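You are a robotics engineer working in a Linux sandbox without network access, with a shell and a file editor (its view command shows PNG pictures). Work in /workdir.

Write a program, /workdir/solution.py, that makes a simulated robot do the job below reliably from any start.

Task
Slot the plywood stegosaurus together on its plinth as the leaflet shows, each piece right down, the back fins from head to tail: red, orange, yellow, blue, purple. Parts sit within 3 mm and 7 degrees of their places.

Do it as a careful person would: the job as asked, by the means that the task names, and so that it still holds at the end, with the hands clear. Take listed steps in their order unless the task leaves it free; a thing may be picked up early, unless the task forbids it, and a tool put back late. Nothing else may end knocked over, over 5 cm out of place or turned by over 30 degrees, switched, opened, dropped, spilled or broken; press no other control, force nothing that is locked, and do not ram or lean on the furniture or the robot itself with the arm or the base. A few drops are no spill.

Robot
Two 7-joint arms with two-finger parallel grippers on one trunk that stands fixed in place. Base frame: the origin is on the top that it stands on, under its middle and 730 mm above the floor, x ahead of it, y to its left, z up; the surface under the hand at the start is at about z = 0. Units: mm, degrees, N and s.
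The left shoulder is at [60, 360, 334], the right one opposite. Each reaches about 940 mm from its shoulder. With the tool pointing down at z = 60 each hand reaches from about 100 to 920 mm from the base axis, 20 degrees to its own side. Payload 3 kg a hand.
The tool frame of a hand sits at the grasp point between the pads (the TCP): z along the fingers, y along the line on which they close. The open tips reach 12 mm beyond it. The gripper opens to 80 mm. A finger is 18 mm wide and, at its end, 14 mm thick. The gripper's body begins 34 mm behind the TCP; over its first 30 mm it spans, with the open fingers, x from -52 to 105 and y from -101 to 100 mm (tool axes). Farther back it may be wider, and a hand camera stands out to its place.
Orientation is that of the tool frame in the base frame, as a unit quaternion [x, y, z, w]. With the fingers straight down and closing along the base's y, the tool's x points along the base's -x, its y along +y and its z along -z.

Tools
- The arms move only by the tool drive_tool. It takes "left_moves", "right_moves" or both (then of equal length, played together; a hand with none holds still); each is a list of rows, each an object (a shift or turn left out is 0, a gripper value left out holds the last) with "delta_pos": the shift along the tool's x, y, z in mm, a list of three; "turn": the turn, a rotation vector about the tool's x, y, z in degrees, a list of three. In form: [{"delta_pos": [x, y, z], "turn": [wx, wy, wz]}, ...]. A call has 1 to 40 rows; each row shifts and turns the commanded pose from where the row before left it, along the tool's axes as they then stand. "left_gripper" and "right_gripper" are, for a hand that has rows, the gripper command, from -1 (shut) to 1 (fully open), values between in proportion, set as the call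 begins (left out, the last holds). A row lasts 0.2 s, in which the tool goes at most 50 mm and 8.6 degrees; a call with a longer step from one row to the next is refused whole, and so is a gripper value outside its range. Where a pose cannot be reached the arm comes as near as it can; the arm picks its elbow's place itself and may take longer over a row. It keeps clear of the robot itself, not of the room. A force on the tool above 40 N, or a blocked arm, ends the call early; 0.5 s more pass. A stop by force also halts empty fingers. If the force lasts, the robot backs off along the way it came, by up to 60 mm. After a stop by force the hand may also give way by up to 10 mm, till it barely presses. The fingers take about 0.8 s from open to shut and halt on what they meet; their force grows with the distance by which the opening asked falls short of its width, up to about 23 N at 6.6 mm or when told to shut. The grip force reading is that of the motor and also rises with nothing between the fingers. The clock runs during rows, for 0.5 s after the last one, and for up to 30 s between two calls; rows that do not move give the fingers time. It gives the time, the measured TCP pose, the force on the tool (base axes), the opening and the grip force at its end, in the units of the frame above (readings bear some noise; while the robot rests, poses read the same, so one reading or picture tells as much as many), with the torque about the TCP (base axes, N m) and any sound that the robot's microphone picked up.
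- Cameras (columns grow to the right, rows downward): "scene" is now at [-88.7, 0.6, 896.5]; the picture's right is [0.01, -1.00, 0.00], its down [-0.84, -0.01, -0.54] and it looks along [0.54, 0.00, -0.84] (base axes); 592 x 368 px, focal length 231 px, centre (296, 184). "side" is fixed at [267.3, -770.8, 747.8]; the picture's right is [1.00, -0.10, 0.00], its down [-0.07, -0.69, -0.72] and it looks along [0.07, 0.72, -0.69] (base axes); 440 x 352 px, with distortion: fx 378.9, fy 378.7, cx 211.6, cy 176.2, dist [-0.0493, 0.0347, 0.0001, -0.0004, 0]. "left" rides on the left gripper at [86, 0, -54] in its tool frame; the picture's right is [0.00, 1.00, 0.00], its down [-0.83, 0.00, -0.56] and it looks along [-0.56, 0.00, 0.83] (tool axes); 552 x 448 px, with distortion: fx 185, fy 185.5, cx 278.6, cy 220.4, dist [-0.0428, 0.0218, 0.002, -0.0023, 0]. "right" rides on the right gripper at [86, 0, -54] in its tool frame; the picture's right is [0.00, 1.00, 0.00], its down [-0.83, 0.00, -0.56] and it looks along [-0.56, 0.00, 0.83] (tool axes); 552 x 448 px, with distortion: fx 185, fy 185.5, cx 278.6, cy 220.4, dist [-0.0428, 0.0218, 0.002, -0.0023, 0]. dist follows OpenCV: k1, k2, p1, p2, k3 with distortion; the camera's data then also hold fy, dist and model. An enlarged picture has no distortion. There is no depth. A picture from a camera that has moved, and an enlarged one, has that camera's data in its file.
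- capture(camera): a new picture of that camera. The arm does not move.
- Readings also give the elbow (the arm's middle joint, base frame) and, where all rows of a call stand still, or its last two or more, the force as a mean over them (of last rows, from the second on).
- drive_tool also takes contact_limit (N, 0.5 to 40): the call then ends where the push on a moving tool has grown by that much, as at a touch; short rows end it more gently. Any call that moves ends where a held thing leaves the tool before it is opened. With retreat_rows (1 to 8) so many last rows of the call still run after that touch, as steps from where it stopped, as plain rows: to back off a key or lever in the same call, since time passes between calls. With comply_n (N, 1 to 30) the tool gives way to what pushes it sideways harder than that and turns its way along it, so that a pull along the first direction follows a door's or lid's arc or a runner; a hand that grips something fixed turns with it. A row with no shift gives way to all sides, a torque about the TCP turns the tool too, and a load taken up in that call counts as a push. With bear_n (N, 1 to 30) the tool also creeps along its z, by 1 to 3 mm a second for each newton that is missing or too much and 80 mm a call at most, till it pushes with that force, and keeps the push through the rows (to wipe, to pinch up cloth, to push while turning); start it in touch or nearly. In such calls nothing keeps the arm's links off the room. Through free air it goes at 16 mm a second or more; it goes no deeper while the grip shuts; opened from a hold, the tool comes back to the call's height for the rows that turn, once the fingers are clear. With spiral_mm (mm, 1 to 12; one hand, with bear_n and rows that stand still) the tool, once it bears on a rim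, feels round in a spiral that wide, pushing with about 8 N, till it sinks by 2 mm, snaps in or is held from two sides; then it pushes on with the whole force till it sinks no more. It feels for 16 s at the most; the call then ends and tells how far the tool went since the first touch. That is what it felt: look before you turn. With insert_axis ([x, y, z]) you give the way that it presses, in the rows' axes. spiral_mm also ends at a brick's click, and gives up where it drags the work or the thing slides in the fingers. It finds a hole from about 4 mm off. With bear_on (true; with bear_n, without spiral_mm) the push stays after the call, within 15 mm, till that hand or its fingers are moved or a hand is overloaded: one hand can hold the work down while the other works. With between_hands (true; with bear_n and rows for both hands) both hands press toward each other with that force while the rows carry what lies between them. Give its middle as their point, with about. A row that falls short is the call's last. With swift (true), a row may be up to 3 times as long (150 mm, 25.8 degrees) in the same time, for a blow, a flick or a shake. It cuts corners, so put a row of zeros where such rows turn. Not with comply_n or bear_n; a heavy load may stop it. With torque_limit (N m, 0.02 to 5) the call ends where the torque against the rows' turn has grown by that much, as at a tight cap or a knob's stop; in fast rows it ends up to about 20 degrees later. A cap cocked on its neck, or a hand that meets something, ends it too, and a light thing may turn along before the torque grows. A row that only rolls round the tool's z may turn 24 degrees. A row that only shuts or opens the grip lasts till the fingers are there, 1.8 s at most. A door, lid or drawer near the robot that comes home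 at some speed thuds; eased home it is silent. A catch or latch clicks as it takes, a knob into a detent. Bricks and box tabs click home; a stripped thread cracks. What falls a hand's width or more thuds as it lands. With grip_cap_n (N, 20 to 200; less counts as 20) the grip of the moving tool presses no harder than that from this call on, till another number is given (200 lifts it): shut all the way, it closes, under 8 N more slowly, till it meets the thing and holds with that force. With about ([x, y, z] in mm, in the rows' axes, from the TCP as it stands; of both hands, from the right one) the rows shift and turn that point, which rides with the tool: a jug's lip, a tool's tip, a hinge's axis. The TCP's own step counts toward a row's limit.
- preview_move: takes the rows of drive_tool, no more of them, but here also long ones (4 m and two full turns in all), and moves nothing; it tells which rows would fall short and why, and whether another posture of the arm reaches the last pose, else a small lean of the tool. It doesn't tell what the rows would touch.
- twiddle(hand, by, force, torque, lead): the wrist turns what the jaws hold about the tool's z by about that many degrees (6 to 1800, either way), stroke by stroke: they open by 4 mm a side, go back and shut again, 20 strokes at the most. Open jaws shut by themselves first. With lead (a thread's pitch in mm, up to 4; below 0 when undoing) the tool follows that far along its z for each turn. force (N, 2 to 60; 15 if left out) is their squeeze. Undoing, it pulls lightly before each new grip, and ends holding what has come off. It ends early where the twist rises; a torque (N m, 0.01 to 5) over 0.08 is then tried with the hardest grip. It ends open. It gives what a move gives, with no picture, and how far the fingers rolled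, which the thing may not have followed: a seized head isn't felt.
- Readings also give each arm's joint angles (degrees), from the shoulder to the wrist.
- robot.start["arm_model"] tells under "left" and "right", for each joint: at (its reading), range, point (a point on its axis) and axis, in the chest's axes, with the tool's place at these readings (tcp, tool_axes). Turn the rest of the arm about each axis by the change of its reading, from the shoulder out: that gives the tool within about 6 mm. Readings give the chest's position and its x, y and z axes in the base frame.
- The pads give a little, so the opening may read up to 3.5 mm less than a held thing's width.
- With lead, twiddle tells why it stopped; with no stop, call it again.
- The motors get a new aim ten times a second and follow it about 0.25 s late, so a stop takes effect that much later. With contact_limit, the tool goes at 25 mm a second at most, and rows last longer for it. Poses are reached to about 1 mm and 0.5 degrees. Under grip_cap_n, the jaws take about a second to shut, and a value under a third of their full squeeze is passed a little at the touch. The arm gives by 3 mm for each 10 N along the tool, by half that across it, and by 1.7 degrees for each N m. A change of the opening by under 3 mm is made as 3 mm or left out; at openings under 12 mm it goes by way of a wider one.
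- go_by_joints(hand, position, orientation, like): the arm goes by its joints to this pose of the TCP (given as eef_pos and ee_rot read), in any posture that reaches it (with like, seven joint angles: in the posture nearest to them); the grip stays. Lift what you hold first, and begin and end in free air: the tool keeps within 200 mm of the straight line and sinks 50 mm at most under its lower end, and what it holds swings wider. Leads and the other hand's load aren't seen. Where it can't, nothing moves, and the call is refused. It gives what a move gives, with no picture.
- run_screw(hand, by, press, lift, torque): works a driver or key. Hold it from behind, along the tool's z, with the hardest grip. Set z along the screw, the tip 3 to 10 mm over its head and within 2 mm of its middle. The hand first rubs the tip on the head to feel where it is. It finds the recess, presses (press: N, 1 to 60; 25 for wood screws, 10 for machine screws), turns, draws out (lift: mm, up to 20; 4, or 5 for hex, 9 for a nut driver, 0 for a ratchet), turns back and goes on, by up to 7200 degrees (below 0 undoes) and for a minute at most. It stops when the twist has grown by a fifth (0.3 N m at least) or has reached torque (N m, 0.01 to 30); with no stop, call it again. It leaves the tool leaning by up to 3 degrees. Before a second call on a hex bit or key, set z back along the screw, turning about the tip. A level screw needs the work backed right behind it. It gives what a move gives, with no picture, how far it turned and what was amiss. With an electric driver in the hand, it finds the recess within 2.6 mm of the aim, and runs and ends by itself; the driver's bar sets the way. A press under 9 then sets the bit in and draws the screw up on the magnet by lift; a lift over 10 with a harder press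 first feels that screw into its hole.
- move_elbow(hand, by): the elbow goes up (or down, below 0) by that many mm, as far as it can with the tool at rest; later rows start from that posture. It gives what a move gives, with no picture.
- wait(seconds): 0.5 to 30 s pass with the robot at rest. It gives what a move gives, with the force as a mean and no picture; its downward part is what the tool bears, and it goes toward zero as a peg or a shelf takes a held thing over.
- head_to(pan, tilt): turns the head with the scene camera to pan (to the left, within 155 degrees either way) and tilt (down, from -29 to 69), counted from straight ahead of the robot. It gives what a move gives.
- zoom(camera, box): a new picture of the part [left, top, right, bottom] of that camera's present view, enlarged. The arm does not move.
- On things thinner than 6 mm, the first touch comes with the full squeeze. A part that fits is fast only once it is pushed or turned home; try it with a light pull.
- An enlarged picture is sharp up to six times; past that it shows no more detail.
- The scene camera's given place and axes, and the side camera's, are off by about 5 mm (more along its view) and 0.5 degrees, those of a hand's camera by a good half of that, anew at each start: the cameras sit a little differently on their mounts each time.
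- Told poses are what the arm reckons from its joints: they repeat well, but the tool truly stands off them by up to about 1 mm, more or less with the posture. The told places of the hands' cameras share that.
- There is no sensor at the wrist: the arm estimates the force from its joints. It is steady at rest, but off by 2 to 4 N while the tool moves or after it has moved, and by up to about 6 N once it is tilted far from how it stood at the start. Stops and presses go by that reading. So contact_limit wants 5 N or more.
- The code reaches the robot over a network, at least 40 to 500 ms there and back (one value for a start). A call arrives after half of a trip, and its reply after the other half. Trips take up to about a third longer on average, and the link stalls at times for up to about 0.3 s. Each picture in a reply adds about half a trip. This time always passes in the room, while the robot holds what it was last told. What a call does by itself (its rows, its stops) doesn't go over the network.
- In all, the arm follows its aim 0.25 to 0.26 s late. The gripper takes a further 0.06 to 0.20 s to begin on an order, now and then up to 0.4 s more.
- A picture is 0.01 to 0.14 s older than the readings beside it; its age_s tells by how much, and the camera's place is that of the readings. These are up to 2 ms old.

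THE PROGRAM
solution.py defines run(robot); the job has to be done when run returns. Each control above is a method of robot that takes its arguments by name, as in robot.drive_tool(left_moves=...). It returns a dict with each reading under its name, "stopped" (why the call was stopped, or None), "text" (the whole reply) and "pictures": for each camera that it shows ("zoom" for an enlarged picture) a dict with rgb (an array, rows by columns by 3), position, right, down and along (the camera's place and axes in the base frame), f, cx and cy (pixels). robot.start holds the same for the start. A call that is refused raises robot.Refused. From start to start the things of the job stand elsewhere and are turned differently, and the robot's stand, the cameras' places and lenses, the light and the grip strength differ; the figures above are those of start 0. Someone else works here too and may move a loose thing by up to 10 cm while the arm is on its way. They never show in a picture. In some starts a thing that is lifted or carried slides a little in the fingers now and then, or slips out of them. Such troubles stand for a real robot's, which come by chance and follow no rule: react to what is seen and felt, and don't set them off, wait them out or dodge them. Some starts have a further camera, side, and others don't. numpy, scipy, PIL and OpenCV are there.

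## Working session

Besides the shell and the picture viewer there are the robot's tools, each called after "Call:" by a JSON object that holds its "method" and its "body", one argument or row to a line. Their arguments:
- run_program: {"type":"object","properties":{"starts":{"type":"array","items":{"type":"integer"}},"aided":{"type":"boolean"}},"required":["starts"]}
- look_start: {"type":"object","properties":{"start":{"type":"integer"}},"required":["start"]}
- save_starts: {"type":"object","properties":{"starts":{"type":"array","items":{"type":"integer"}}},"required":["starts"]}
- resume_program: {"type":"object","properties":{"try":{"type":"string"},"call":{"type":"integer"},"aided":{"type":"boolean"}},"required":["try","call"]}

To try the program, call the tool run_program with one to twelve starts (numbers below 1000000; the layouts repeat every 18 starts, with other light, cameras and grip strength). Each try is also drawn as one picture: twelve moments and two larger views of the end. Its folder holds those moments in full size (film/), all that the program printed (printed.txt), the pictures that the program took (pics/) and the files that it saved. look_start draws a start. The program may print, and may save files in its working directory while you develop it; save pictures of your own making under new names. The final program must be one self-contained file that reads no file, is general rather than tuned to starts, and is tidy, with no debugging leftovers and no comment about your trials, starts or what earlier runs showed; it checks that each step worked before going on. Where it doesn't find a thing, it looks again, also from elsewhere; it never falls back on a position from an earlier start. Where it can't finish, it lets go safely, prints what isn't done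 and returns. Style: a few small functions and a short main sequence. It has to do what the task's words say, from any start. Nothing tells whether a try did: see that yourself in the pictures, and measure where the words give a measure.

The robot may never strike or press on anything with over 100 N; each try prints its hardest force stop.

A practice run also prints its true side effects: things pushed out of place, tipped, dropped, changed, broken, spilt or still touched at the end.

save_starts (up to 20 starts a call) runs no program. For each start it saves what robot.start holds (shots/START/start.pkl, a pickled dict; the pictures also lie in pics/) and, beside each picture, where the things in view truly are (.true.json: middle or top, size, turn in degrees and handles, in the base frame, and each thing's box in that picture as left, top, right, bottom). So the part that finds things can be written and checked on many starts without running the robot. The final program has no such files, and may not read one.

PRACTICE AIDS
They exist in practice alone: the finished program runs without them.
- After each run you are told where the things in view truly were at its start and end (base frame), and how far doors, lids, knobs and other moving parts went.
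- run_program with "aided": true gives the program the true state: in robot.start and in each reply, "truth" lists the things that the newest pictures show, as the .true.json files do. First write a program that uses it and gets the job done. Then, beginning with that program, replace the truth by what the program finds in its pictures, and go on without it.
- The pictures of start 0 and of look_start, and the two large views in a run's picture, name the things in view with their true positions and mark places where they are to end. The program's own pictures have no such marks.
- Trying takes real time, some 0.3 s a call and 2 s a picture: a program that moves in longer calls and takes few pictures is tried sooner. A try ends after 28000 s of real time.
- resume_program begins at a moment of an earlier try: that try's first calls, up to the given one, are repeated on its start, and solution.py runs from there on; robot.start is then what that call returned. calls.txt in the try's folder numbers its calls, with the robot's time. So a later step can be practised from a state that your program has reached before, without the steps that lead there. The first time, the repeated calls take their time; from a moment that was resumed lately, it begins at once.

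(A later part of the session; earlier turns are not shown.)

```bash
cd /workdir && wc -l dev/*.py solution.py && cat dev/p1_geometry.py dev/p3_arm.py
```

```text
    58 dev/base.py
   107 dev/geo.py
    43 dev/kin.py
    15 dev/layouts.py
    23 dev/lib.py
    10 dev/mont.py
    26 dev/p0_debug.py
   227 dev/p1_geometry.py
   303 dev/p2_vision.py
   206 dev/p3_arm.py
    33 dev/p4_exp.py
   293 dev/p4_v1.py
   322 dev/p4_v2.py
   596 dev/p4_work.py
    10 dev/pm.py
    24 dev/rect.py
    21 dev/t_b3.py
    15 dev/t_body.py
    16 dev/t_boxes.py
    25 dev/t_bundle.py
    21 dev/t_bundle2.py
    19 dev/t_choose.py
     8 dev/t_clear.py
    21 dev/t_col.py
    11 dev/t_fing.py
    24 dev/t_hand.py
    16 dev/t_hold.py
    15 dev/t_hold2.py
    11 dev/t_k.py
    13 dev/t_mask.py
    15 dev/t_mouth.py
    27 dev/t_opt.py
    31 dev/t_pad.py
    27 dev/t_plan.py
    17 dev/t_rack.py
    17 dev/t_survey.py
     5 dev/t_x.py
    10 dev/v6.py
  1358 solution.py
  4039 total
"""Slots the plywood stegosaurus together: legs, body, then the fins from head to tail.

Every piece is a flat outline 9 mm thick. Its pose is found by laying that outline over
the pictures, in the rack, in the fingers and on the model. Poses are 4 x 4 matrices.
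"""
from copy import copy
from functools import cache
from itertools import product
from typing import NamedTuple

import cv2
import numpy as np
from scipy.spatial.transform import Rotation


class Trouble(Exception):
    """A step did not work out."""


# ---------------------------------------------------------------- poses

def shift(x=0.0, y=0.0, z=0.0):
    pose = np.eye(4)
    pose[:3, 3] = x, y, z
    return pose


def turn(x=0.0, y=0.0, z=0.0):
    """The turn by a rotation vector in degrees."""
    pose = np.eye(4)
    pose[:3, :3] = Rotation.from_rotvec([x, y, z], degrees=True).as_matrix()
    return pose


inv = np.linalg.inv
norm = np.linalg.norm


def put(pose, points):
    return np.asarray(points) @ pose[:3, :3].T + pose[:3, 3]


def offset(a, b):
    """The shift and the rotation vector that lead from pose a to pose b, in a's axes."""
    step = inv(a) @ b
    return step[:3, 3], Rotation.from_matrix(step[:3, :3]).as_rotvec(degrees=True)


def near(a, b, mm, degrees):
    moved, turned = offset(a, b)
    return norm(moved) < mm and norm(turned) < degrees


def yaw_of(pose):
    return np.degrees(np.arctan2(pose[1, 0], pose[0, 0]))


def raised(pose, mm):
    return shift(z=mm) @ pose


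def line(a, b, count=None):
    """Poses from a to b, which differ in place only."""
    step = (b - a)[:3, 3]
    return [shift(*(t * step)) @ a for t in np.linspace(0, 1, count or int(norm(step) / 7) + 2)]


# ---------------------------------------------------------------- shapes

class Solid:
    """A counter-clockwise outline in x and z, drawn out to y = -half and y = half."""

    def __init__(self, outline, half=4.5, colour=None, spacing=1.5, grooves=()):
        self.outline = np.array(outline, float)
        self.half, self.colour = half, colour
        self.sides = np.roll(self.outline, -1, 0) - self.outline
        x, z = self.outline.T
        self.corners = np.array([np.c_[x, np.full(len(x), y), z] for y in (-half, half)])
        self.normals = np.c_[self.sides[:, 1], 0 * x, -self.sides[:, 0]] / norm(self.sides, axis=1)[:, None]
        self.height = z.max()
        self.middle = np.array([0, 0, self.height / 2])
        self.radius = norm(self.corners - self.middle, axis=2).max()
        self.samples = np.concatenate([sample_edge(*edge, spacing) for edge in self._edges(grooves)])
        self.patches = np.array(list(self._patches()))
        self.origin = self.outline.min(0) - 30
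        free = np.ones((2 * (np.ptp(self.outline, axis=0)[::-1] + 60)).astype(int), np.uint8)
        cv2.fillPoly(free, [np.round(2 * (self.outline - self.origin)).astype(np.int32)], 0)
        self.field = np.subtract(*(cv2.distanceTransform(side, cv2.DIST_L2, 5) for side in (free, 1 - free))) / 2

    def _edges(self, grooves):
        """Each edge as its two ends and the normals of the two faces that meet in it."""
        for i, normal in enumerate(self.normals):
            for rim, y in zip(self.corners, (-1, 1)):
                yield rim[i], rim[(i + 1) % len(rim)], normal, (0, y, 0)
            yield *self.corners[:, i], normal, self.normals[i - 1]
        for rim in np.array(grooves, float):
            for a, b in zip(rim, np.roll(rim, -1, 0)):
                yield a, b, (0, 0, 1), np.cross((0, 0, 1), b - a) / norm(b - a)

    def _patches(self):
        """Bits of the surface, each as a point and its normal times its area."""
        contour = self.outline.astype(np.float32)
        cell = np.sqrt(cv2.contourArea(contour) / 50)
        low, high = self.outline.min(0) + cell / 2, self.outline.max(0)
        for x in np.arange(low[0], high[0], cell):
            for z in np.arange(low[1], high[1], cell):
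                if cv2.pointPolygonTest(contour, (x, z), False) > 0:
                    yield from (((x, s * self.half, z), (0, s * cell ** 2, 0)) for s in (-1, 1))
        across = max(2, round(2 * self.half / cell))
        for (x, z), side, normal in zip(self.outline, self.sides, self.normals):
            count = round(norm(side) / cell)
            for t in (np.arange(count) + 0.5) / max(count, 1):
                for y in self.half * ((2 * np.arange(across) + 1) / across - 1):
                    yield (x + t * side[0], y, z + t * side[1]), normal * norm(side) * 2 * self.half / count / across

    @cache
    def skin(self, spacing):
        """Points all over its surface."""
        rim = [start + t * side for start, side in zip(self.outline, self.sides)
               for t in np.linspace(0, 1, int(norm(side) / spacing) + 1, endpoint=False)]
        face = np.argwhere(self.field[::2 * spacing, ::2 * spacing] < -1)[:, ::-1] * spacing + self.origin
        levels = np.linspace(-self.half, self.half, int(2 * self.half / spacing) + 2)
        return np.array([(x, y, z) for x, z in rim for y in levels] + [(x, y, z) for x, z in face for y in levels[[0, -1]]])

    def distance(self, points):
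        """How far points in its own frame lie outside it, up to some 30 mm."""
        cells = (2 * (points[..., ::2] - self.origin) + 0.5).clip(0, np.array(self.field.shape[::-1]) - 1).astype(int)
        flat, across = self.field[cells[..., 1], cells[..., 0]], abs(points[..., 1]) - self.half
        return np.where((flat > 0) & (across > 0), np.hypot(flat, across), np.maximum(flat, across))

    def hides(self, points, eye):
        """Which of the points it hides from the eye, both in its own frame."""
        ray = eye - points
        rise = np.where(abs(ray[:, 1:2]) < 1e-9, 1e-9, ray[:, 1:2])
        span = np.sort(([-self.half, self.half] - points[:, 1:2]) / rise, axis=1).clip(0, 1)
        flat = ray[:, None, ::2]
        to_corner = self.outline - points[:, None, ::2]
        scale = cross2(flat, self.sides) + 1e-12
        on_ray, on_side = cross2(to_corner, self.sides) / scale, cross2(to_corner, flat) / scale
        crossed = (on_side >= 0) & (on_side < 1) & (on_ray > span[:, :1])
        entered = (crossed & (on_ray < span[:, 1:])).any(1) | (crossed.sum(1) % 2 == 1)
        return entered & (span[:, 1] > span[:, 0])


def sample_edge(a, b, first, second, spacing):
    length = norm(b - a)
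    count = max(2, round(length / spacing))
    along = (np.arange(count) + 0.75) / (count + 0.5)
    return [(a + t * (b - a), (b - a) / length, first, second) for t in along]


def cross2(a, b):
    return a[..., 0] * b[..., 1] - a[..., 1] * b[..., 0]


def mirrored(half):
    return half + [(-x, z) for x, z in half[::-1] if x]


def notch(x, bottom, mouth):
    """A 9.7 mm slot with an eased mouth, cut down from above or up from below."""
    s = np.sign(mouth - bottom)
    wall = [(6.85, mouth), (4.85, mouth - 3 * s), (4.85, bottom)]
    return [(x + s * u, z) for u, z in mirrored(wall)]


def fin(colour, scale):
    lobe = [(scale * x, 14 + scale * z) for x, z in ((38.1, 22.4), (28, 53.7), (7.7, 33.4), (0, 17.9))]
    return Solid(notch(0, 14, 0) + mirrored([(19, 0), (20, 14)] + lobe), colour=colour)


FIN_SCALES = {'red': 0.7, 'orange': 0.86, 'yellow': 1.0, 'blue': 0.93, 'purple': 0.77}
BACK_SLOTS = [(-84, 49, 65), (-42, 68, 84), (0, 74, 90), (42, 68, 84), (84, 49, 65)]
BACK = [notch(*slot) for slot in BACK_SLOTS]
LEG = Solid(mirrored([(8, 50), (17, 38), (17, 0), (38.5, 0), (40, 1.5), (40, 50), (34, 80), (22, 99),
                      (6.85, 99), (4.85, 96), (4.85, 79)]), colour='teal')
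BODY = Solid([(-165, 17), (-158, 9), (-105, 13), (-75, 0), *notch(-50, 20, 0), *notch(50, 20, 0), (75, 0),
              (105, 14), (140, 25), (170, 44), (135, 41), (108, 51), *BACK[4], (63, 77), *BACK[3], (21, 89),
              *BACK[2], (-21, 89), *BACK[1], (-63, 77), *BACK[0], (-108, 51), (-128, 37), (-160, 28)],
             colour='green', spacing=2)
PLINTH = Solid([(-120, 0), (120, 0), (120, 30), (-120, 30)], half=65, colour='slate', spacing=2.5,
               grooves=[[(x - 4.87, -40.5, 30), (x + 4.87, -40.5, 30), (x + 4.87, 40.5, 30), (x - 4.87, 40.5, 30)]
                        for x in (-50, 50)])
PADS = Solid([(-9, -5.9), (9, -5.9), (9, 8.95), (-9, 8.95)], half=49.5, colour='slate', spacing=0.4)
PADS.samples = np.array([(p, along, *normals) for p, along, *normals in PADS.samples
                         if (42 < abs(p[1]) < 47.5 and p[0] * p[2] > 0) or (abs(along[2]) and -4.5 < p[2] < 7)])
FINGER = Solid([(0.3, -7), (8, -36), (30, -36), (30, -22), (16, -4), (16, 13), (0.3, 13)], half=10, spacing=50)
PALM = Solid([(-19, -100), (19, -100), (19, -33), (-19, -33)], half=102, spacing=50)

SOLIDS = {'front legs': LEG, 'hind legs': LEG, 'body': BODY, **{c: fin(c, k) for c, k in FIN_SCALES.items()}}
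LEG_FLOOR = 16
BODY_FLOOR = LEG_FLOOR + 79 - 20
SEATS = {'front legs': shift(-50, 0, LEG_FLOOR) @ turn(z=90), 'hind legs': shift(50, 0, LEG_FLOOR) @ turn(z=90),
         'body': shift(z=BODY_FLOOR),
         **{c: shift(x, 0, BODY_FLOOR + z - 14) @ turn(z=90) for c, (x, z, _) in zip(FIN_SCALES, BACK_SLOTS)}}
RACK_FLOOR, RACK_TOP = 12, 24

RACKS = {solid: Solid(mirrored([(x, 0), (x, RACK_TOP)]), half=30, spacing=50)
         for solid, x in zip(SOLIDS.values(), (50, 50, 80, 35, 35, 35, 35, 35))}

TIP = Solid([(0, -6), (9, -9), (14, -20), (14, -34), (26.5, -34), (26.5, -21), (14, -4), (14, 9.5), (0, 9.5)], half=9.3)
HAND = [Solid(mirrored([(31, -100), (31, -60), (19, -55), (19, -34)]), half=102, spacing=50),
        Solid([(-54, -80), (105, -80), (105, -38), (-54, -40)], half=19, spacing=50),
        Solid(mirrored([(46, -190), (46, -100)]), half=46, spacing=50)]


def hand_parts(tool, gap):
    return [(TIP, tool @ turn(z=a) @ shift(gap / 2)) for a in (90, -90)] + [(part, tool) for part in HAND]


@cache
def hand_skin(gap):
    return np.concatenate([put(pose, part.skin(5 if part is TIP else 9)) for part, pose in hand_parts(np.eye(4), gap)])


def clearance(points, poses, things, top=0.0):
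    """For each of the poses, how far the points that ride with it stay off the things and the top, up to 25 mm."""
    poses, points = np.reshape(poses, (-1, 4, 4)), points.astype(np.float32)
    least = np.minimum((poses[:, 2, :3] @ points.T + poses[:, 2, 3:]).min(1) - top, 25)
    span = norm(points, axis=1).max()
    for solid, place in things:
        local = (inv(place) @ poses).astype(np.float32)
        close = np.flatnonzero((norm(local[:, :3, 3] - solid.middle, axis=1) < span + solid.radius + 25) & (least > -9))
        for part in np.array_split(close, len(close) // 200 + 1):
            moved = points @ local[part, :3, :3].transpose(0, 2, 1) + local[part, None, :3, 3]
            least[part] = np.minimum(least[part], solid.distance(moved).min(1))
    return least

# ---------------------------------------------------------------- arms

HAND_BALLS = np.array([(0, y, -55, 24) for y in (-80, -40, 0, 40, 80)] +
                      [(0, 0, -3, 16), (88, 0, -58, 22), (-40, 0, -62, 24)], float)
LINK_RADII = np.array([62, 62, 62, 62, 55, 52, 50, 50, 52, 52, 52, 52, 48, 50], float)
MAST = np.array([(0, 0, z, 45) for z in range(0, 900, 50)], float)


class Arm:
    """One arm's kinematics, for many postures at once, and its moves."""

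    def __init__(self, robot, hand):
        self.robot, self.hand = robot, hand
        model, chest = robot.start['arm_model'][hand], np.array(robot.start['chest position'])
        self.zero, self.limits = np.radians(model['at']), np.radians(model['range']).T
        self.points = np.array(model['point']) + chest
        self.axes = np.array(model['axis']) / norm(model['axis'], axis=1)[:, None]
        self.home = shift(*(chest + model['tcp']))
        self.home[:3, :3] = Rotation.from_matrix(np.transpose(model['tool_axes'])).as_matrix()
        self.side = np.sign(self.points[0, 1])
        self.base = np.array([(*self.points[0, :2], z, 78) for z in range(40, 360, 60)])
        self.seeds = np.random.default_rng(0).uniform(*self.limits, (160, 7))
        self.note(robot.start)
        self.aim = self.pose

    def note(self, reply):
        self.pose = shift(*reply[self.hand + '_eef_pos'])
        self.pose[:3, :3] = Rotation.from_quat(reply[self.hand + '_ee_rot']).as_matrix()
        self.posture = np.radians(reply[self.hand + '_joint angles'])
        self.gap = reply[self.hand + '_finger_gap']
        self.force = np.array(reply[self.hand + '_wrist_force'])
        self.torque = np.array(reply[self.hand + '_ft_torque'])
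        self.stopped = reply['stopped']
        if self.stopped and 'as much as was asked' not in self.stopped: log('    STOP', self.hand, self.stopped, self.pose[:3, 3], self.gap, self.force, reply['clock'], reply.get('sound'))

    def forward(self, postures):
        """The tool's poses, and each joint's point and axis."""
        axes_now, place = np.eye(3)[None], np.zeros((len(postures), 3))
        points, axes = [], []
        for point, axis, angle in zip(self.points, self.axes, (postures - self.zero).T[..., None, None]):
            points.append(axes_now @ point + place)
            axes.append(axes_now @ axis + 0 * place)
            spin = np.cross(np.eye(3), axis)
            axes_now = axes_now @ (np.eye(3) + np.sin(angle) * spin + (1 - np.cos(angle)) * (spin @ spin))
            place = points[-1] - axes_now @ point
        links = np.tile(np.eye(4), (len(postures), 1, 1))
        links[:, :3, :3], links[:, :3, 3] = axes_now, place
        return links @ self.home, np.stack(points, 1), np.stack(axes, 1)

    def solve(self, goal, postures, rounds):
        """Draws the postures to the goal; tells which got there."""
        for _ in range(rounds):
            tools, points, axes = self.forward(postures)
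            twist = Rotation.from_matrix(goal[:3, :3] @ tools[:, :3, :3].transpose(0, 2, 1)).as_rotvec()
            miss = np.c_[(goal[:3, 3] - tools[:, :3, 3]) / 300, twist]
            slope = np.concatenate([np.cross(axes, tools[:, None, :3, 3] - points) / 300, axes], 2)
            pull = np.linalg.solve(slope.transpose(0, 2, 1) @ slope + 1e-3 * np.eye(6), miss[..., None])
            step = (slope @ pull)[..., 0]
            step /= np.maximum(1, 2 * abs(step).max(1, keepdims=True))
            postures = (postures + step).clip(self.limits[0] + 0.02, self.limits[1] - 0.02)
        return postures, norm(miss, axis=1) < 3e-3

    def balls(self, postures, load=()):
        """Balls (x, y, z, radius) that cover the links, then the hand and its load."""
        tools, points, axes = self.forward(postures)
        shoulder, upper, elbow, wrist = (points[:, j] for j in (0, 2, 3, 4))
        fore = axes[:, 4] * np.sign(np.sum(axes[:, 4] * (wrist - elbow), 1, keepdims=True))
        tcp, down = tools[:, :3, 3], tools[:, :3, 2]
        links = [(shoulder + upper) / 2, (shoulder + 3 * upper) / 4, elbow + 40 * axes[:, 3], elbow - 40 * axes[:, 3],
                 wrist - 300 * fore, wrist - 210 * fore, wrist - 120 * fore + 45 * axes[:, 5],
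                 wrist - 120 * fore - 45 * axes[:, 5], wrist + 55 * axes[:, 5], wrist - 55 * axes[:, 5], wrist,
                 tcp - 207 * down, tcp - 255 * down, tcp - 140 * down]
        carried = np.array([*HAND_BALLS, *load])
        centres = np.concatenate([np.stack(links, 1), tcp[:, None] + carried[:, :3] @ tools[:, :3, :3].transpose(0, 2, 1)], 1)
        radii = np.broadcast_to(np.r_[LINK_RADII, carried[:, 3]][:, None], (*centres.shape[:2], 1))
        return np.concatenate([centres, radii], 2)

    def slide(self, goal, speed=30.0, gap=None, **options):
        """Takes the tool straight to the goal, at so many mm a row; tells whether nothing stopped it."""
        if gap is not None:
            options[self.hand + '_gripper'] = gap / 40 - 1
        self.note(self.robot.drive_tool(**{self.hand + '_moves': rows_between(self.aim, goal, speed)}, **options))
        self.aim = self.pose if self.stopped or not near(self.pose, goal, 12, 6) else goal
        return not self.stopped

    def move(self, goal, speed=30.0, **options):
        """The same where the way should be free."""
        if not self.slide(goal, speed, **options) or not near(self.pose, goal, 4, 3):
            raise Trouble(f'the {self.hand} hand did not get there ({self.stopped})')

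    def reaches(self, poses):
        """Whether the robot would let the tool go through these poses from where it is."""
        rows = [row for a, b in zip([self.aim, *poses], poses) for row in rows_between(a, b, 25, 40 // len(poses))]
        text = self.robot.preview_move(**{self.hand + '_moves': rows})['text']
        if 'every row is in reach' not in text: log('    PREVIEW', len(rows), text[:300])
        return 'every row is in reach' in text

    def steer(self, goal, mm, degrees):
        """Goes to the goal and takes out what the readings still show amiss."""
        self.move(goal, speed=6)
        for _ in range(4):
            if not near(self.pose, goal, mm, degrees):
                self.move(self.aim @ nudge(0.5 * np.concatenate(offset(self.pose, goal))))

    def grip(self, gap):
        self.slide(self.aim, gap=gap)

    def swing(self, posture):
        """Takes the arm to the posture by its joints, else the tool straight there; tells whether it went."""
        goal = self.forward(posture[None])[0][0]
        try:
            self.note(self.robot.go_by_joints(
                hand=self.hand, position=goal[:3, 3].tolist(), like=np.degrees(posture).tolist(),
                orientation=Rotation.from_matrix(goal[:3, :3]).as_quat().tolist()))
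            self.aim = self.pose if self.stopped else goal
        except self.robot.Refused:
            log('    REFUSED', self.hand, goal[:3, 3], np.degrees(posture))
            if not self.reaches([goal]):
                return False
            self.slide(goal)
        if self.stopped:
            raise Trouble(f'the {self.hand} arm was stopped on its way ({self.stopped})')
        return True

    def follow(self, way):
        gone = np.r_[0, np.cumsum(abs(np.diff(way, axis=0)).max(1))]
        parts = np.linspace(0, gone[-1], int(gone[-1] / 0.7) + 2)[1:]
        return all(self.swing(posture) for posture in way[np.searchsorted(gone, parts - 1e-9)])


def rows_between(start, goal, speed, most=40):
    moved, turned = offset(start, goal)
    count = int(min(most, max(1, np.ceil(norm(moved) / speed), np.ceil(norm(turned) / 7))))
    return [{'delta_pos': (turn(*(-turned * i / count))[:3, :3] @ moved / count).tolist(),
             'turn': (turned / count).tolist()} for i in range(count)]


def least_gap(balls, others):
    gaps = norm(balls[:, :, None, :3] - others[:, :3], axis=3) - others[:, 3]
    return gaps.min(2) - balls[..., 3]


class Planner:
    """Chooses postures and ways that keep an arm off its stops, the robot and the things."""

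    def __init__(self, arms):
        self.arms = arms
        self.things = np.array([(0, 0, -1000, 1)], float)

    def other(self, arm):
        return self.arms['left' if arm.hand == 'right' else 'right']

    def cost(self, arm, postures, load=(), floor=None, meeting=None):
        """With a floor, the hand and its load keep above it and off the things as well.

        Meeting is a posture of the other arm in which the two hands are meant to come close.
        """
        other = self.other(arm)
        balls = arm.balls(postures, load)
        x, y, z, radius = balls.transpose(2, 0, 1)
        posture, count = (other.posture, None) if meeting is None else (meeting, len(LINK_RADII) - 1)
        apart = least_gap(balls[:, :count], np.r_[other.base, other.balls(posture[None])[0, :count]]).min(1)
        own = least_gap(balls[:, 5:], arm.base).min(1)
        walls = np.minimum(least_gap(balls, MAST), np.minimum(760 - x, 850 - abs(y)) - radius).min(1)
        clear = np.minimum(least_gap(balls, self.things), z - radius - np.full(z.shape[1], floor or 60))
        if floor is None:
            clear[:, len(LINK_RADII):] = np.inf
        leaflet = (np.maximum(0.87 * (450 - x) + 0.5 * z, z - 275) - radius).min(1)
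        margins = np.degrees(np.minimum(postures - arm.limits[0], arm.limits[1] - postures))
        return sum(((wanted - have).clip(0) / scale) ** 2 for have, wanted, scale in (
            (apart, 85, 6), (apart, 130, 40), (own, 65, 12), (walls, 45, 10), (clear.min(1), 20, 6), (leaflet, 20, 20),
            (np.degrees(postures[:, 3]), 60, 8), *((margin, 14, 4) for margin in margins.T)))

    def postures(self, arm, poses, meeting=None):
        """The postures at the first pose from which the arm follows the others, and their costs."""
        first, ok = arm.solve(poses[0], np.r_[arm.posture[None], arm.seeds], 35)
        first = now = first[ok]
        if not len(first):
            return first, np.zeros(0)
        costs = self.cost(arm, first, meeting=meeting)
        for pose in poses[1:]:
            later, ok = arm.solve(pose, now, 8)
            costs = np.maximum(costs, self.cost(arm, later, meeting=meeting) + np.where(ok, 0, np.inf))
            costs += 2 * (abs(later - now).max(1) - 0.4).clip(0)
            now = later
        return first[np.isfinite(costs)], costs[np.isfinite(costs)]

    def route(self, arm, goal, load, floor):
        """The postures to pass on the best of some ways to the goal."""
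        rng = np.random.default_rng(1)
        mix = np.linspace(0, 1, 14)[:, None]
        best, via, spread = np.inf, (arm.posture + goal) / 2, 0.0
        for attempt in range(150):
            trial = (via + spread * rng.normal(size=7)).clip(*arm.limits)
            way = np.r_[arm.posture + mix * (trial - arm.posture), trial + mix * (goal - trial)]
            costs = self.cost(arm, way, load, floor)
            excess = (costs - max(costs[0], costs[-1])).clip(0)
            total = excess.max() + excess.mean() + 0.5 * norm(np.diff(way, axis=0), axis=1).sum()
            if total < best:
                best, via, chosen, worst = total, trial, way, excess.max()
            if worst < 0.5:
                break
            spread = rng.uniform(0.05, 0.6)
        if worst > 0.5: log('    route', worst)
        return chosen
```

```bash
cd /workdir && cat dev/p2_vision.py
```

```text
# ---------------------------------------------------------------- vision

PAINTS = {'red': (2, 11, 0.45), 'orange': (22, 8, 0.64), 'yellow': (46, 11, 0.66), 'green': (104, 42, 0.28),
          'teal': (172, 22, 0.25), 'blue': (228, 12, 0.40), 'purple': (290, 42, 0.28)}


def frame_of(picture):
    pose = shift(*picture['position'])
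    pose[:3, :3] = Rotation.from_matrix([picture[k] for k in ('right', 'down', 'along')]).as_matrix().T
    return pose


def white_of(picture):
    """The colour of the bare top and walls as this camera shows it."""
    pixels = picture['rgb'].reshape(-1, 3).astype(float)
    low, high = pixels.min(1), pixels.max(1)
    pale = pixels[(low > np.percentile(low, 55)) & (high < 245) & (low > 0.6 * high)]
    return np.median(pale / pale.mean(1, keepdims=True), 0) * np.median(pale)


def lookup(image, spots):
    spots = spots.astype(np.float32)
    return cv2.remap(image, spots[..., 0], spots[..., 1], cv2.INTER_LINEAR)


class View:
    """A picture, the place it was taken from, and the solids known to stand in the way."""

    def __init__(self, picture, white, pose, blockers=()):
        self.pose, self.blockers = pose, list(blockers)
        self.focal, self.centre = picture['f'], np.array([picture['cx'], picture['cy']]) - 0.5
        self.image = cv2.GaussianBlur((picture['rgb'] / white).astype(np.float32), (0, 0), 0.7)
        self.size = np.array(self.image.shape[1::-1])
        self.hsv = cv2.cvtColor(cv2.GaussianBlur(self.image, (0, 0), 0.6), cv2.COLOR_RGB2HSV)
        self.masks = {}

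    def project(self, points):
        local = put(inv(self.pose), points)
        return local[..., :2] / np.maximum(local[..., 2:], 1) * self.focal + self.centre

    def mask(self, colour):
        if colour not in self.masks:
            hue, saturation, value = cv2.split(self.hsv)
            if colour == 'slate':
                red, _, blue = cv2.split(cv2.blur(self.image, (3, 3)))
                hit = (saturation * value < 0.15) & ((value < 0.45) | (value < 0.75) & (blue > 1.05 * red))
            else:
                middle, width, least = PAINTS[colour]
                hit = (abs((hue - middle + 180) % 360 - 180) < width) & (saturation > least) & (saturation * value > 0.04)
            self.masks[colour] = hit.astype(np.float32)
        return self.masks[colour]

    def without(self, solid):
        """The same view for measuring a solid that was taken as standing in the way."""
        view = copy(self)
        view.blockers = [blocker for blocker in self.blockers if blocker[0] is not solid]
        return view

    def account_for(self, things):
        """Takes known things as standing in the way, and their colour as explained."""
        self.blockers += things
        for solid, pose in self.blockers:
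            if solid is LEG and (put(inv(self.pose) @ pose, solid.corners)[..., 2] > 20).all():
                for rim in self.project(put(pose, solid.corners)).astype(np.int32):
                    cv2.fillPoly(self.mask(solid.colour), [rim], 0.3)
                    cv2.polylines(self.mask(solid.colour), [rim], True, 0.3, int(4 * self.focal / norm(self.pose[:3, 3] - pose[:3, 3])) + 2)

    def shows(self, points, blockers=()):
        spots = self.project(points)
        shown = ((spots > 4) & (spots < self.size - 5)).all(1)
        for solid, pose in (*self.blockers, *blockers):
            back = inv(pose)
            shown[shown] = ~solid.hides(put(back, points[shown]), put(back, self.pose[:3, 3]))
        return shown


class Edges:
    """The edges of a solid at a pose, and where a view shows them within so many mm of there."""

    def __init__(self, view, solid, pose, reach, floor=-np.inf):
        eye = put(inv(pose), view.pose[:3, 3])
        points, along, first, second = solid.samples.transpose(1, 0, 2)
        facing = [np.sum((eye - points) * normal, 1) > 0 for normal in (first, second)]
        outer = facing[0] != facing[1]
        keep = (outer | (facing[0] & (np.sum(first * second, 1) < 0.96))) & (put(pose, points)[:, 2] > floor)
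        outside = put(pose, points + 0.1 * (first + second))
        keep[keep] = view.shows(outside[keep], [(solid, pose)])
        behind = eye + 4 * (points + 0.4 * (first + second) - eye)[keep]
        self.view, self.points, self.outer = view, points[keep], outer[keep] & ~solid.hides(behind, eye)
        self.scale = view.focal / norm(eye - self.points, axis=1)
        self.spots = view.project(put(pose, self.points))
        tangents = view.project(put(pose, self.points + 0.1 * along[keep])) - self.spots
        self.lengths = (norm(tangents, axis=1) / 0.1 / self.scale).clip(0, 1)
        self.normals = tangents[:, ::-1] * (1, -1) / (norm(tangents, axis=1)[:, None] + 1e-9)
        self.normals *= np.sign(np.sum((view.project(outside[keep]) - self.spots) * self.normals, 1))[:, None]
        self.weights = np.zeros(0)
        if keep.any():
            self.reach = float(np.clip(reach * np.median(self.scale), 1.5, 45))
            self._seek(view.mask(solid.colour))

    def _seek(self, mask):
        steps = np.arange(-np.ceil(self.reach) - 3, np.ceil(self.reach) + 3.1, 0.5)
        lines = self.spots[:, None] + steps[:, None] * self.normals[:, None]
        aside = self.normals[:, None, ::-1] * (1, -1)
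        profile = sum(lookup(self.view.image, lines + k * aside) for k in (-1.5, 0, 1.5)) / 3
        paint = lookup(mask, lines)
        slope = norm(profile[:, 6:-4] - profile[:, 4:-6], axis=2)
        before, top, after = slope[:, :-2], slope[:, 1:-1], slope[:, 2:]
        inner, outer = paint[:, 1:-11], paint[:, 11:-1]
        peaks = top * (top >= after) * (top > before) * inner
        likely = np.where(self.outer[:, None], 1 - 0.85 * outer, outer) * np.exp(-(steps[6:-6] / self.reach) ** 2)
        best = np.arange(len(top)), (np.sqrt(peaks) * likely).argmax(1)
        bend = np.minimum(before - 2 * top + after, -1e-6)[best]
        found = steps[6:-6][best[1]] + (0.25 * (before - after)[best] / bend).clip(-0.5, 0.5)
        self.credit = 1 - 0.5 * outer[best]
        self.spots = self.spots + found[:, None] * self.normals
        self.weights = ((peaks * (likely > 0.01))[best] / 0.08 - 0.15).clip(0, 1) * self.lengths

    def misses(self, pose):
        return np.sum((self.view.project(put(pose, self.points)) - self.spots) * self.normals, 1)

    def support(self, pose):
        """The share of the outline that the picture bears out, in the direction where that is least."""
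        close = (abs(self.misses(pose)) < 0.8 + 0.25 * self.scale) & (self.weights > 0.1 * self.lengths)
        angles = np.radians(np.arange(0, 180, 10))
        shares = (self.normals @ [np.cos(angles), np.sin(angles)]) ** 2 * (self.lengths * self.outer)[:, None]
        return ((close * self.credit @ shares + 2) / (shares.sum(0) + 2)).min() * min(1, close.sum() / 30)


def nudge(step):
    return shift(*step[:3]) @ turn(*step[3:])


def fit(views, solid, guess, spread, reach=4.0, floor=-np.inf, start=None):
    """The pose near the guess that lays the solid's edges on those seen, and its support.

    The spread tells how far the guess may be off: in mm along, and degrees about, the solid's axes.
    """
    pose, spread = guess if start is None else start, np.array(spread, float)
    for reach in np.maximum(reach * np.array([1, 0.7, 0.45, 0.25, 0.12, 0]), 0.5):
        seen = [edges for edges in (Edges(v, solid, pose, reach, floor) for v in views) if edges.weights.sum() > 5]
        if not seen:
            return guess, 0.0
        for _ in range(3):
            normal, pull = np.diag(spread ** -2), np.concatenate(offset(guess, pose)) / spread ** 2
            for edges in seen:
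                miss = edges.misses(pose)
                slope = np.array([edges.misses(pose @ nudge(step)) - miss for step in 0.01 * np.eye(6)]) / 0.01
                noise = 0.25 * edges.reach
                weights = edges.weights / (1 + (miss / noise) ** 2) / (2 * noise ** 2)
                normal, pull = normal + slope * weights @ slope.T, pull + slope @ (weights * miss)
            pose = pose @ nudge(-np.linalg.solve(normal, pull))
    return pose, max(edges.support(pose) for edges in seen)


def agreement(view, solid, pose):
    """How much of the solid's edges the view shows just where they should be."""
    edges = Edges(view, solid, pose, 0.5)
    return np.sum(edges.weights * (abs(edges.misses(pose)) < 1))


def cover(view, solid, poses, floor):
    """For each pose, the solid's area in the picture that has its colour, less the rest of that area."""
    points, faces = solid.patches.transpose(1, 0, 2).astype(np.float32)
    local = (inv(view.pose) @ poses).astype(np.float32)
    spots = points @ local[:, :3, :3].transpose(0, 2, 1) + local[:, None, :3, 3]
    depth = np.maximum(spots[..., 2], 20)
    area = -np.einsum('mkj,mkj->mk', faces @ local[:, :3, :3].transpose(0, 2, 1), spots) / depth ** 3
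    area *= (area > 0) & (poses[:, 2, :3] @ points.T + poses[:, 2, 3:] > floor)
    others = sum(view.mask(colour) for colour in PAINTS if colour != solid.colour)
    worth = 2 * view.mask(solid.colour) - 1 + 0.6 * others
    return np.sum(area * lookup(worth, spots[..., :2] / depth[..., None] * view.focal + view.centre), 1)


def band(view, solid, poses, floor=None):
    """The same for a solid seen edge-on: how well its width, row by row, is that of the coloured band."""
    rows = np.arange(3, view.size[1] - 3, 5)
    local = inv(poses) @ view.pose
    across = (inv(view.pose) @ poses[0])[:3, 1]
    down = (rows - view.centre[1]) / view.focal
    rays = np.c_[-(across[1] * down + across[2]) / across[0], down, np.ones(len(rows))]
    columns = (rays[:, :1] + np.linspace(-0.16, 0.16, 321)) * view.focal + view.centre[0]
    seen = lookup(view.mask(solid.colour), np.stack([columns, rows[:, None] + 0 * columns], 2)).sum(1) / 1000
    flat = (rays @ local[:, :3, :3].transpose(0, 2, 1))[:, :, None, ::2].astype(np.float32)
    to_corner = (solid.outline - local[:, None, None, 0:3:2, 3]).astype(np.float32)
    scale = cross2(flat, solid.sides.astype(np.float32)) + 1e-9
    depth, on_side = cross2(to_corner, solid.sides) / scale, cross2(to_corner, flat) / scale
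    width = 2 * solid.half / np.where((on_side >= 0) & (on_side < 1) & (depth > 0), depth, np.inf).min(2)
    shown = (width > 0) | (seen > 0)
    return np.sum(shown / (1 + abs(width - seen) / 0.01), 1) / np.maximum(shown.sum(1), 1)


def search(view, solid, poses, spread, floor=-np.inf, rate=cover):
    """Fits the solid from the most promising of many poses; gives (pose, support), the best first."""
    if not len(poses):
        return []
    scores = np.concatenate([rate(view, solid, part, floor) for part in np.array_split(poses, len(poses) // 500 + 1)])
    marks = solid.radius * np.array([(0.7, 0, 0.7, 1 / solid.radius), (-0.7, 0, 0.7, 1 / solid.radius)])
    ends, found = poses @ marks.T, []
    while len(found) < 6 and scores.max() > 0:
        best = scores.argmax()
        found.append(fit([view], solid, poses[best], spread, max(4, solid.radius / 15), floor))
        scores[norm(ends - ends[best], axis=1).max(1) < 0.12 * solid.radius] = 0
    return sorted(found, key=lambda result: -result[1])


def placings(view, solid, stance, low, high, turns):
    """Poses of the solid in a stance all over a patch of the top, wherever its colour is near."""
    step = max(3, solid.radius / 20)
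    x, y = np.meshgrid(np.arange(low[0], high[0], step), np.arange(low[1], high[1], step))
    core = put(stance, solid.middle)
    places = np.stack([x, y, np.full(x.shape, core[2])], 2)
    size = int(12 * view.focal / norm(view.pose[:3, 3] - places.mean((0, 1)))) | 1
    places = places[lookup(cv2.blur(view.mask(solid.colour), (size, size)), view.project(places)) > 0.2]
    poses = np.array([turn(z=yaw) @ shift(*-core) @ stance for yaw in turns]) + np.zeros((len(places), 1, 4, 4))
    poses[:, :, :3, 3] += places[:, None]
    return poses.reshape(-1, 4, 4)


def stains(view, solid, spot):
    """Places near a spot of the top where the view shows much of the solid's colour, the likeliest first."""
    reach = np.arange(-330, 331, 3)
    places = np.stack([*np.meshgrid(spot[0] + reach, spot[1] + reach), np.full((len(reach),) * 2, 20)], 2)
    size = int(solid.radius / 3) | 1
    share = cv2.blur((lookup(view.mask(solid.colour), view.project(places)) > 0.5).astype(np.float32), (size, size))
    share *= np.exp(-(norm(places[..., :2] - spot[:2], axis=2) / 300) ** 2) * (places[..., 0] < 580)
    found = []
    while len(found) < 2 and share.max() > 0.06:
        found.append((share.max(), places.reshape(-1, 3)[share.argmax()]))
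        share[norm(places - found[-1][1], axis=2) < solid.radius + 40] = 0
    return found


def tumble(views, solid, spot):
    """The pose at which the views show a solid that lies or leans any way near the spot, and its support."""
    rng, reach = np.random.default_rng(0), solid.radius + 70
    cloud = rng.uniform((-reach, -reach, 0), (reach, reach, 210), (400, 500, 3)) + (*spot[:2], 0)
    votes = sum(lookup(view.mask(solid.colour), view.project(cloud)) for view in views)
    cloud = cloud[votes >= np.sort(votes, None)[-60] - 0.2]
    turns = Rotation.concatenate([Rotation.random(2500, random_state=rng), Rotation.from_euler(
        'xz', np.c_[rng.choice((-90, 90), 1500), rng.uniform(0, 360, 1500)], degrees=True)])
    middles = rng.choice(cloud, len(turns)) + turns.apply(solid.middle - rng.choice(solid.patches[:, 0], len(turns)))

    def rate(turns, middles):
        poses = np.tile(np.eye(4), (len(turns), 1, 1))
        poses[:, :3, :3], poses[:, :3, 3] = turns.as_matrix(), middles - turns.apply(solid.middle)
        poses[:, 2, 3] = np.maximum(poses[:, 2, 3], -(poses[:, 2, :3] @ solid.corners.reshape(-1, 3).T).min(1))
        return poses, sum(cover(view, solid, poses, -np.inf) for view in views)

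    best = np.argsort(-rate(turns, middles)[1])[:60]
    for count, scale in zip((60, 50, 40, 30, 24, 18, 14, 12, 10, 10), np.geomspace(0.25, 0.025, 10)):
        parents = np.repeat(best[:count], 40)
        noise = scale * rng.normal(size=(len(parents), 6)) * (np.arange(len(parents)) % 40 > 0)[:, None]
        turns = turns[parents] * Rotation.from_rotvec(noise[:, :3] * (1, 40 / max(solid.radius, 40), 40 / max(solid.radius, 40)))
        middles = middles[parents] + 25 * noise[:, 3:]
        poses, scores = rate(turns, middles)
        best = scores.reshape(count, 40).argmax(1) + 40 * np.arange(count)
        best = best[np.argsort(-scores[best])]
    fits = [fit(views, solid, pose, (6,) * 6, 4)[0] for pose in poses[best[:5]]]
    pose = max(fits, key=lambda pose: sum(agreement(view, solid, pose) for view in views))
    return fit(views, solid, pose, (6,) * 6, 2)


class Camera:
    """Takes enlarged pictures of chosen places, from the head or from a hand."""

    def __init__(self, robot, name, arm=None):
        self.robot, self.name, self.arm = robot, name, arm
        self.lens = robot.start['pictures'][name]
        self.white = white_of(self.lens)
        self.told = self.mount = inv(self.carrier()) @ frame_of(self.lens)

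    def carrier(self):
        return self.arm.pose if self.arm else np.eye(4)

    def look(self, points=None, blockers=()):
        """A view of the points, or of everything."""
        size = np.array(self.lens['rgb'].shape[1::-1])
        low, high = 0 * size, size
        if self.arm:
            self.arm.note(self.robot.wait(seconds=0.5))
        if points is not None:
            local = put(inv(self.carrier() @ self.mount), np.reshape(points, (-1, 3)))
            spots = local[:, :2] / np.maximum(local[:, 2:], 10) * self.lens['f'] + (self.lens['cx'], self.lens['cy'])
            low, high = (spots.min(0) - 10).clip(0, size - 60), (spots.max(0) + 10).clip(60, size)
        picture = self.robot.zoom(camera=self.name, box=[int(v) for v in (*low, *high)])['pictures']['zoom']
        if self.arm:
            self.arm.pose[:3, :3] = (frame_of(picture) @ inv(self.told))[:3, :3]
            fingers = [(FINGER, self.arm.pose @ turn(z=a) @ shift(self.arm.gap / 2)) for a in (90, -90)]
            blockers = [*blockers, *fingers, (PALM, self.arm.pose)]
        else:
            self.mount = frame_of(picture)
        return View(picture, self.white, self.carrier() @ self.mount, blockers)

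    def calibrate(self):
        """Finds how the camera truly sits on the hand from how it shows the pads of the open fingers."""
        view = self.look(put(self.arm.pose, PADS.corners))
        view.blockers = []
        pads, support = fit([view], PADS, self.arm.pose, (3, 3, 3, 0.3, 0.05, 0.3), reach=6)
        if support > 0.6:
            self.mount = inv(pads) @ view.pose
        return support > 0.6
```

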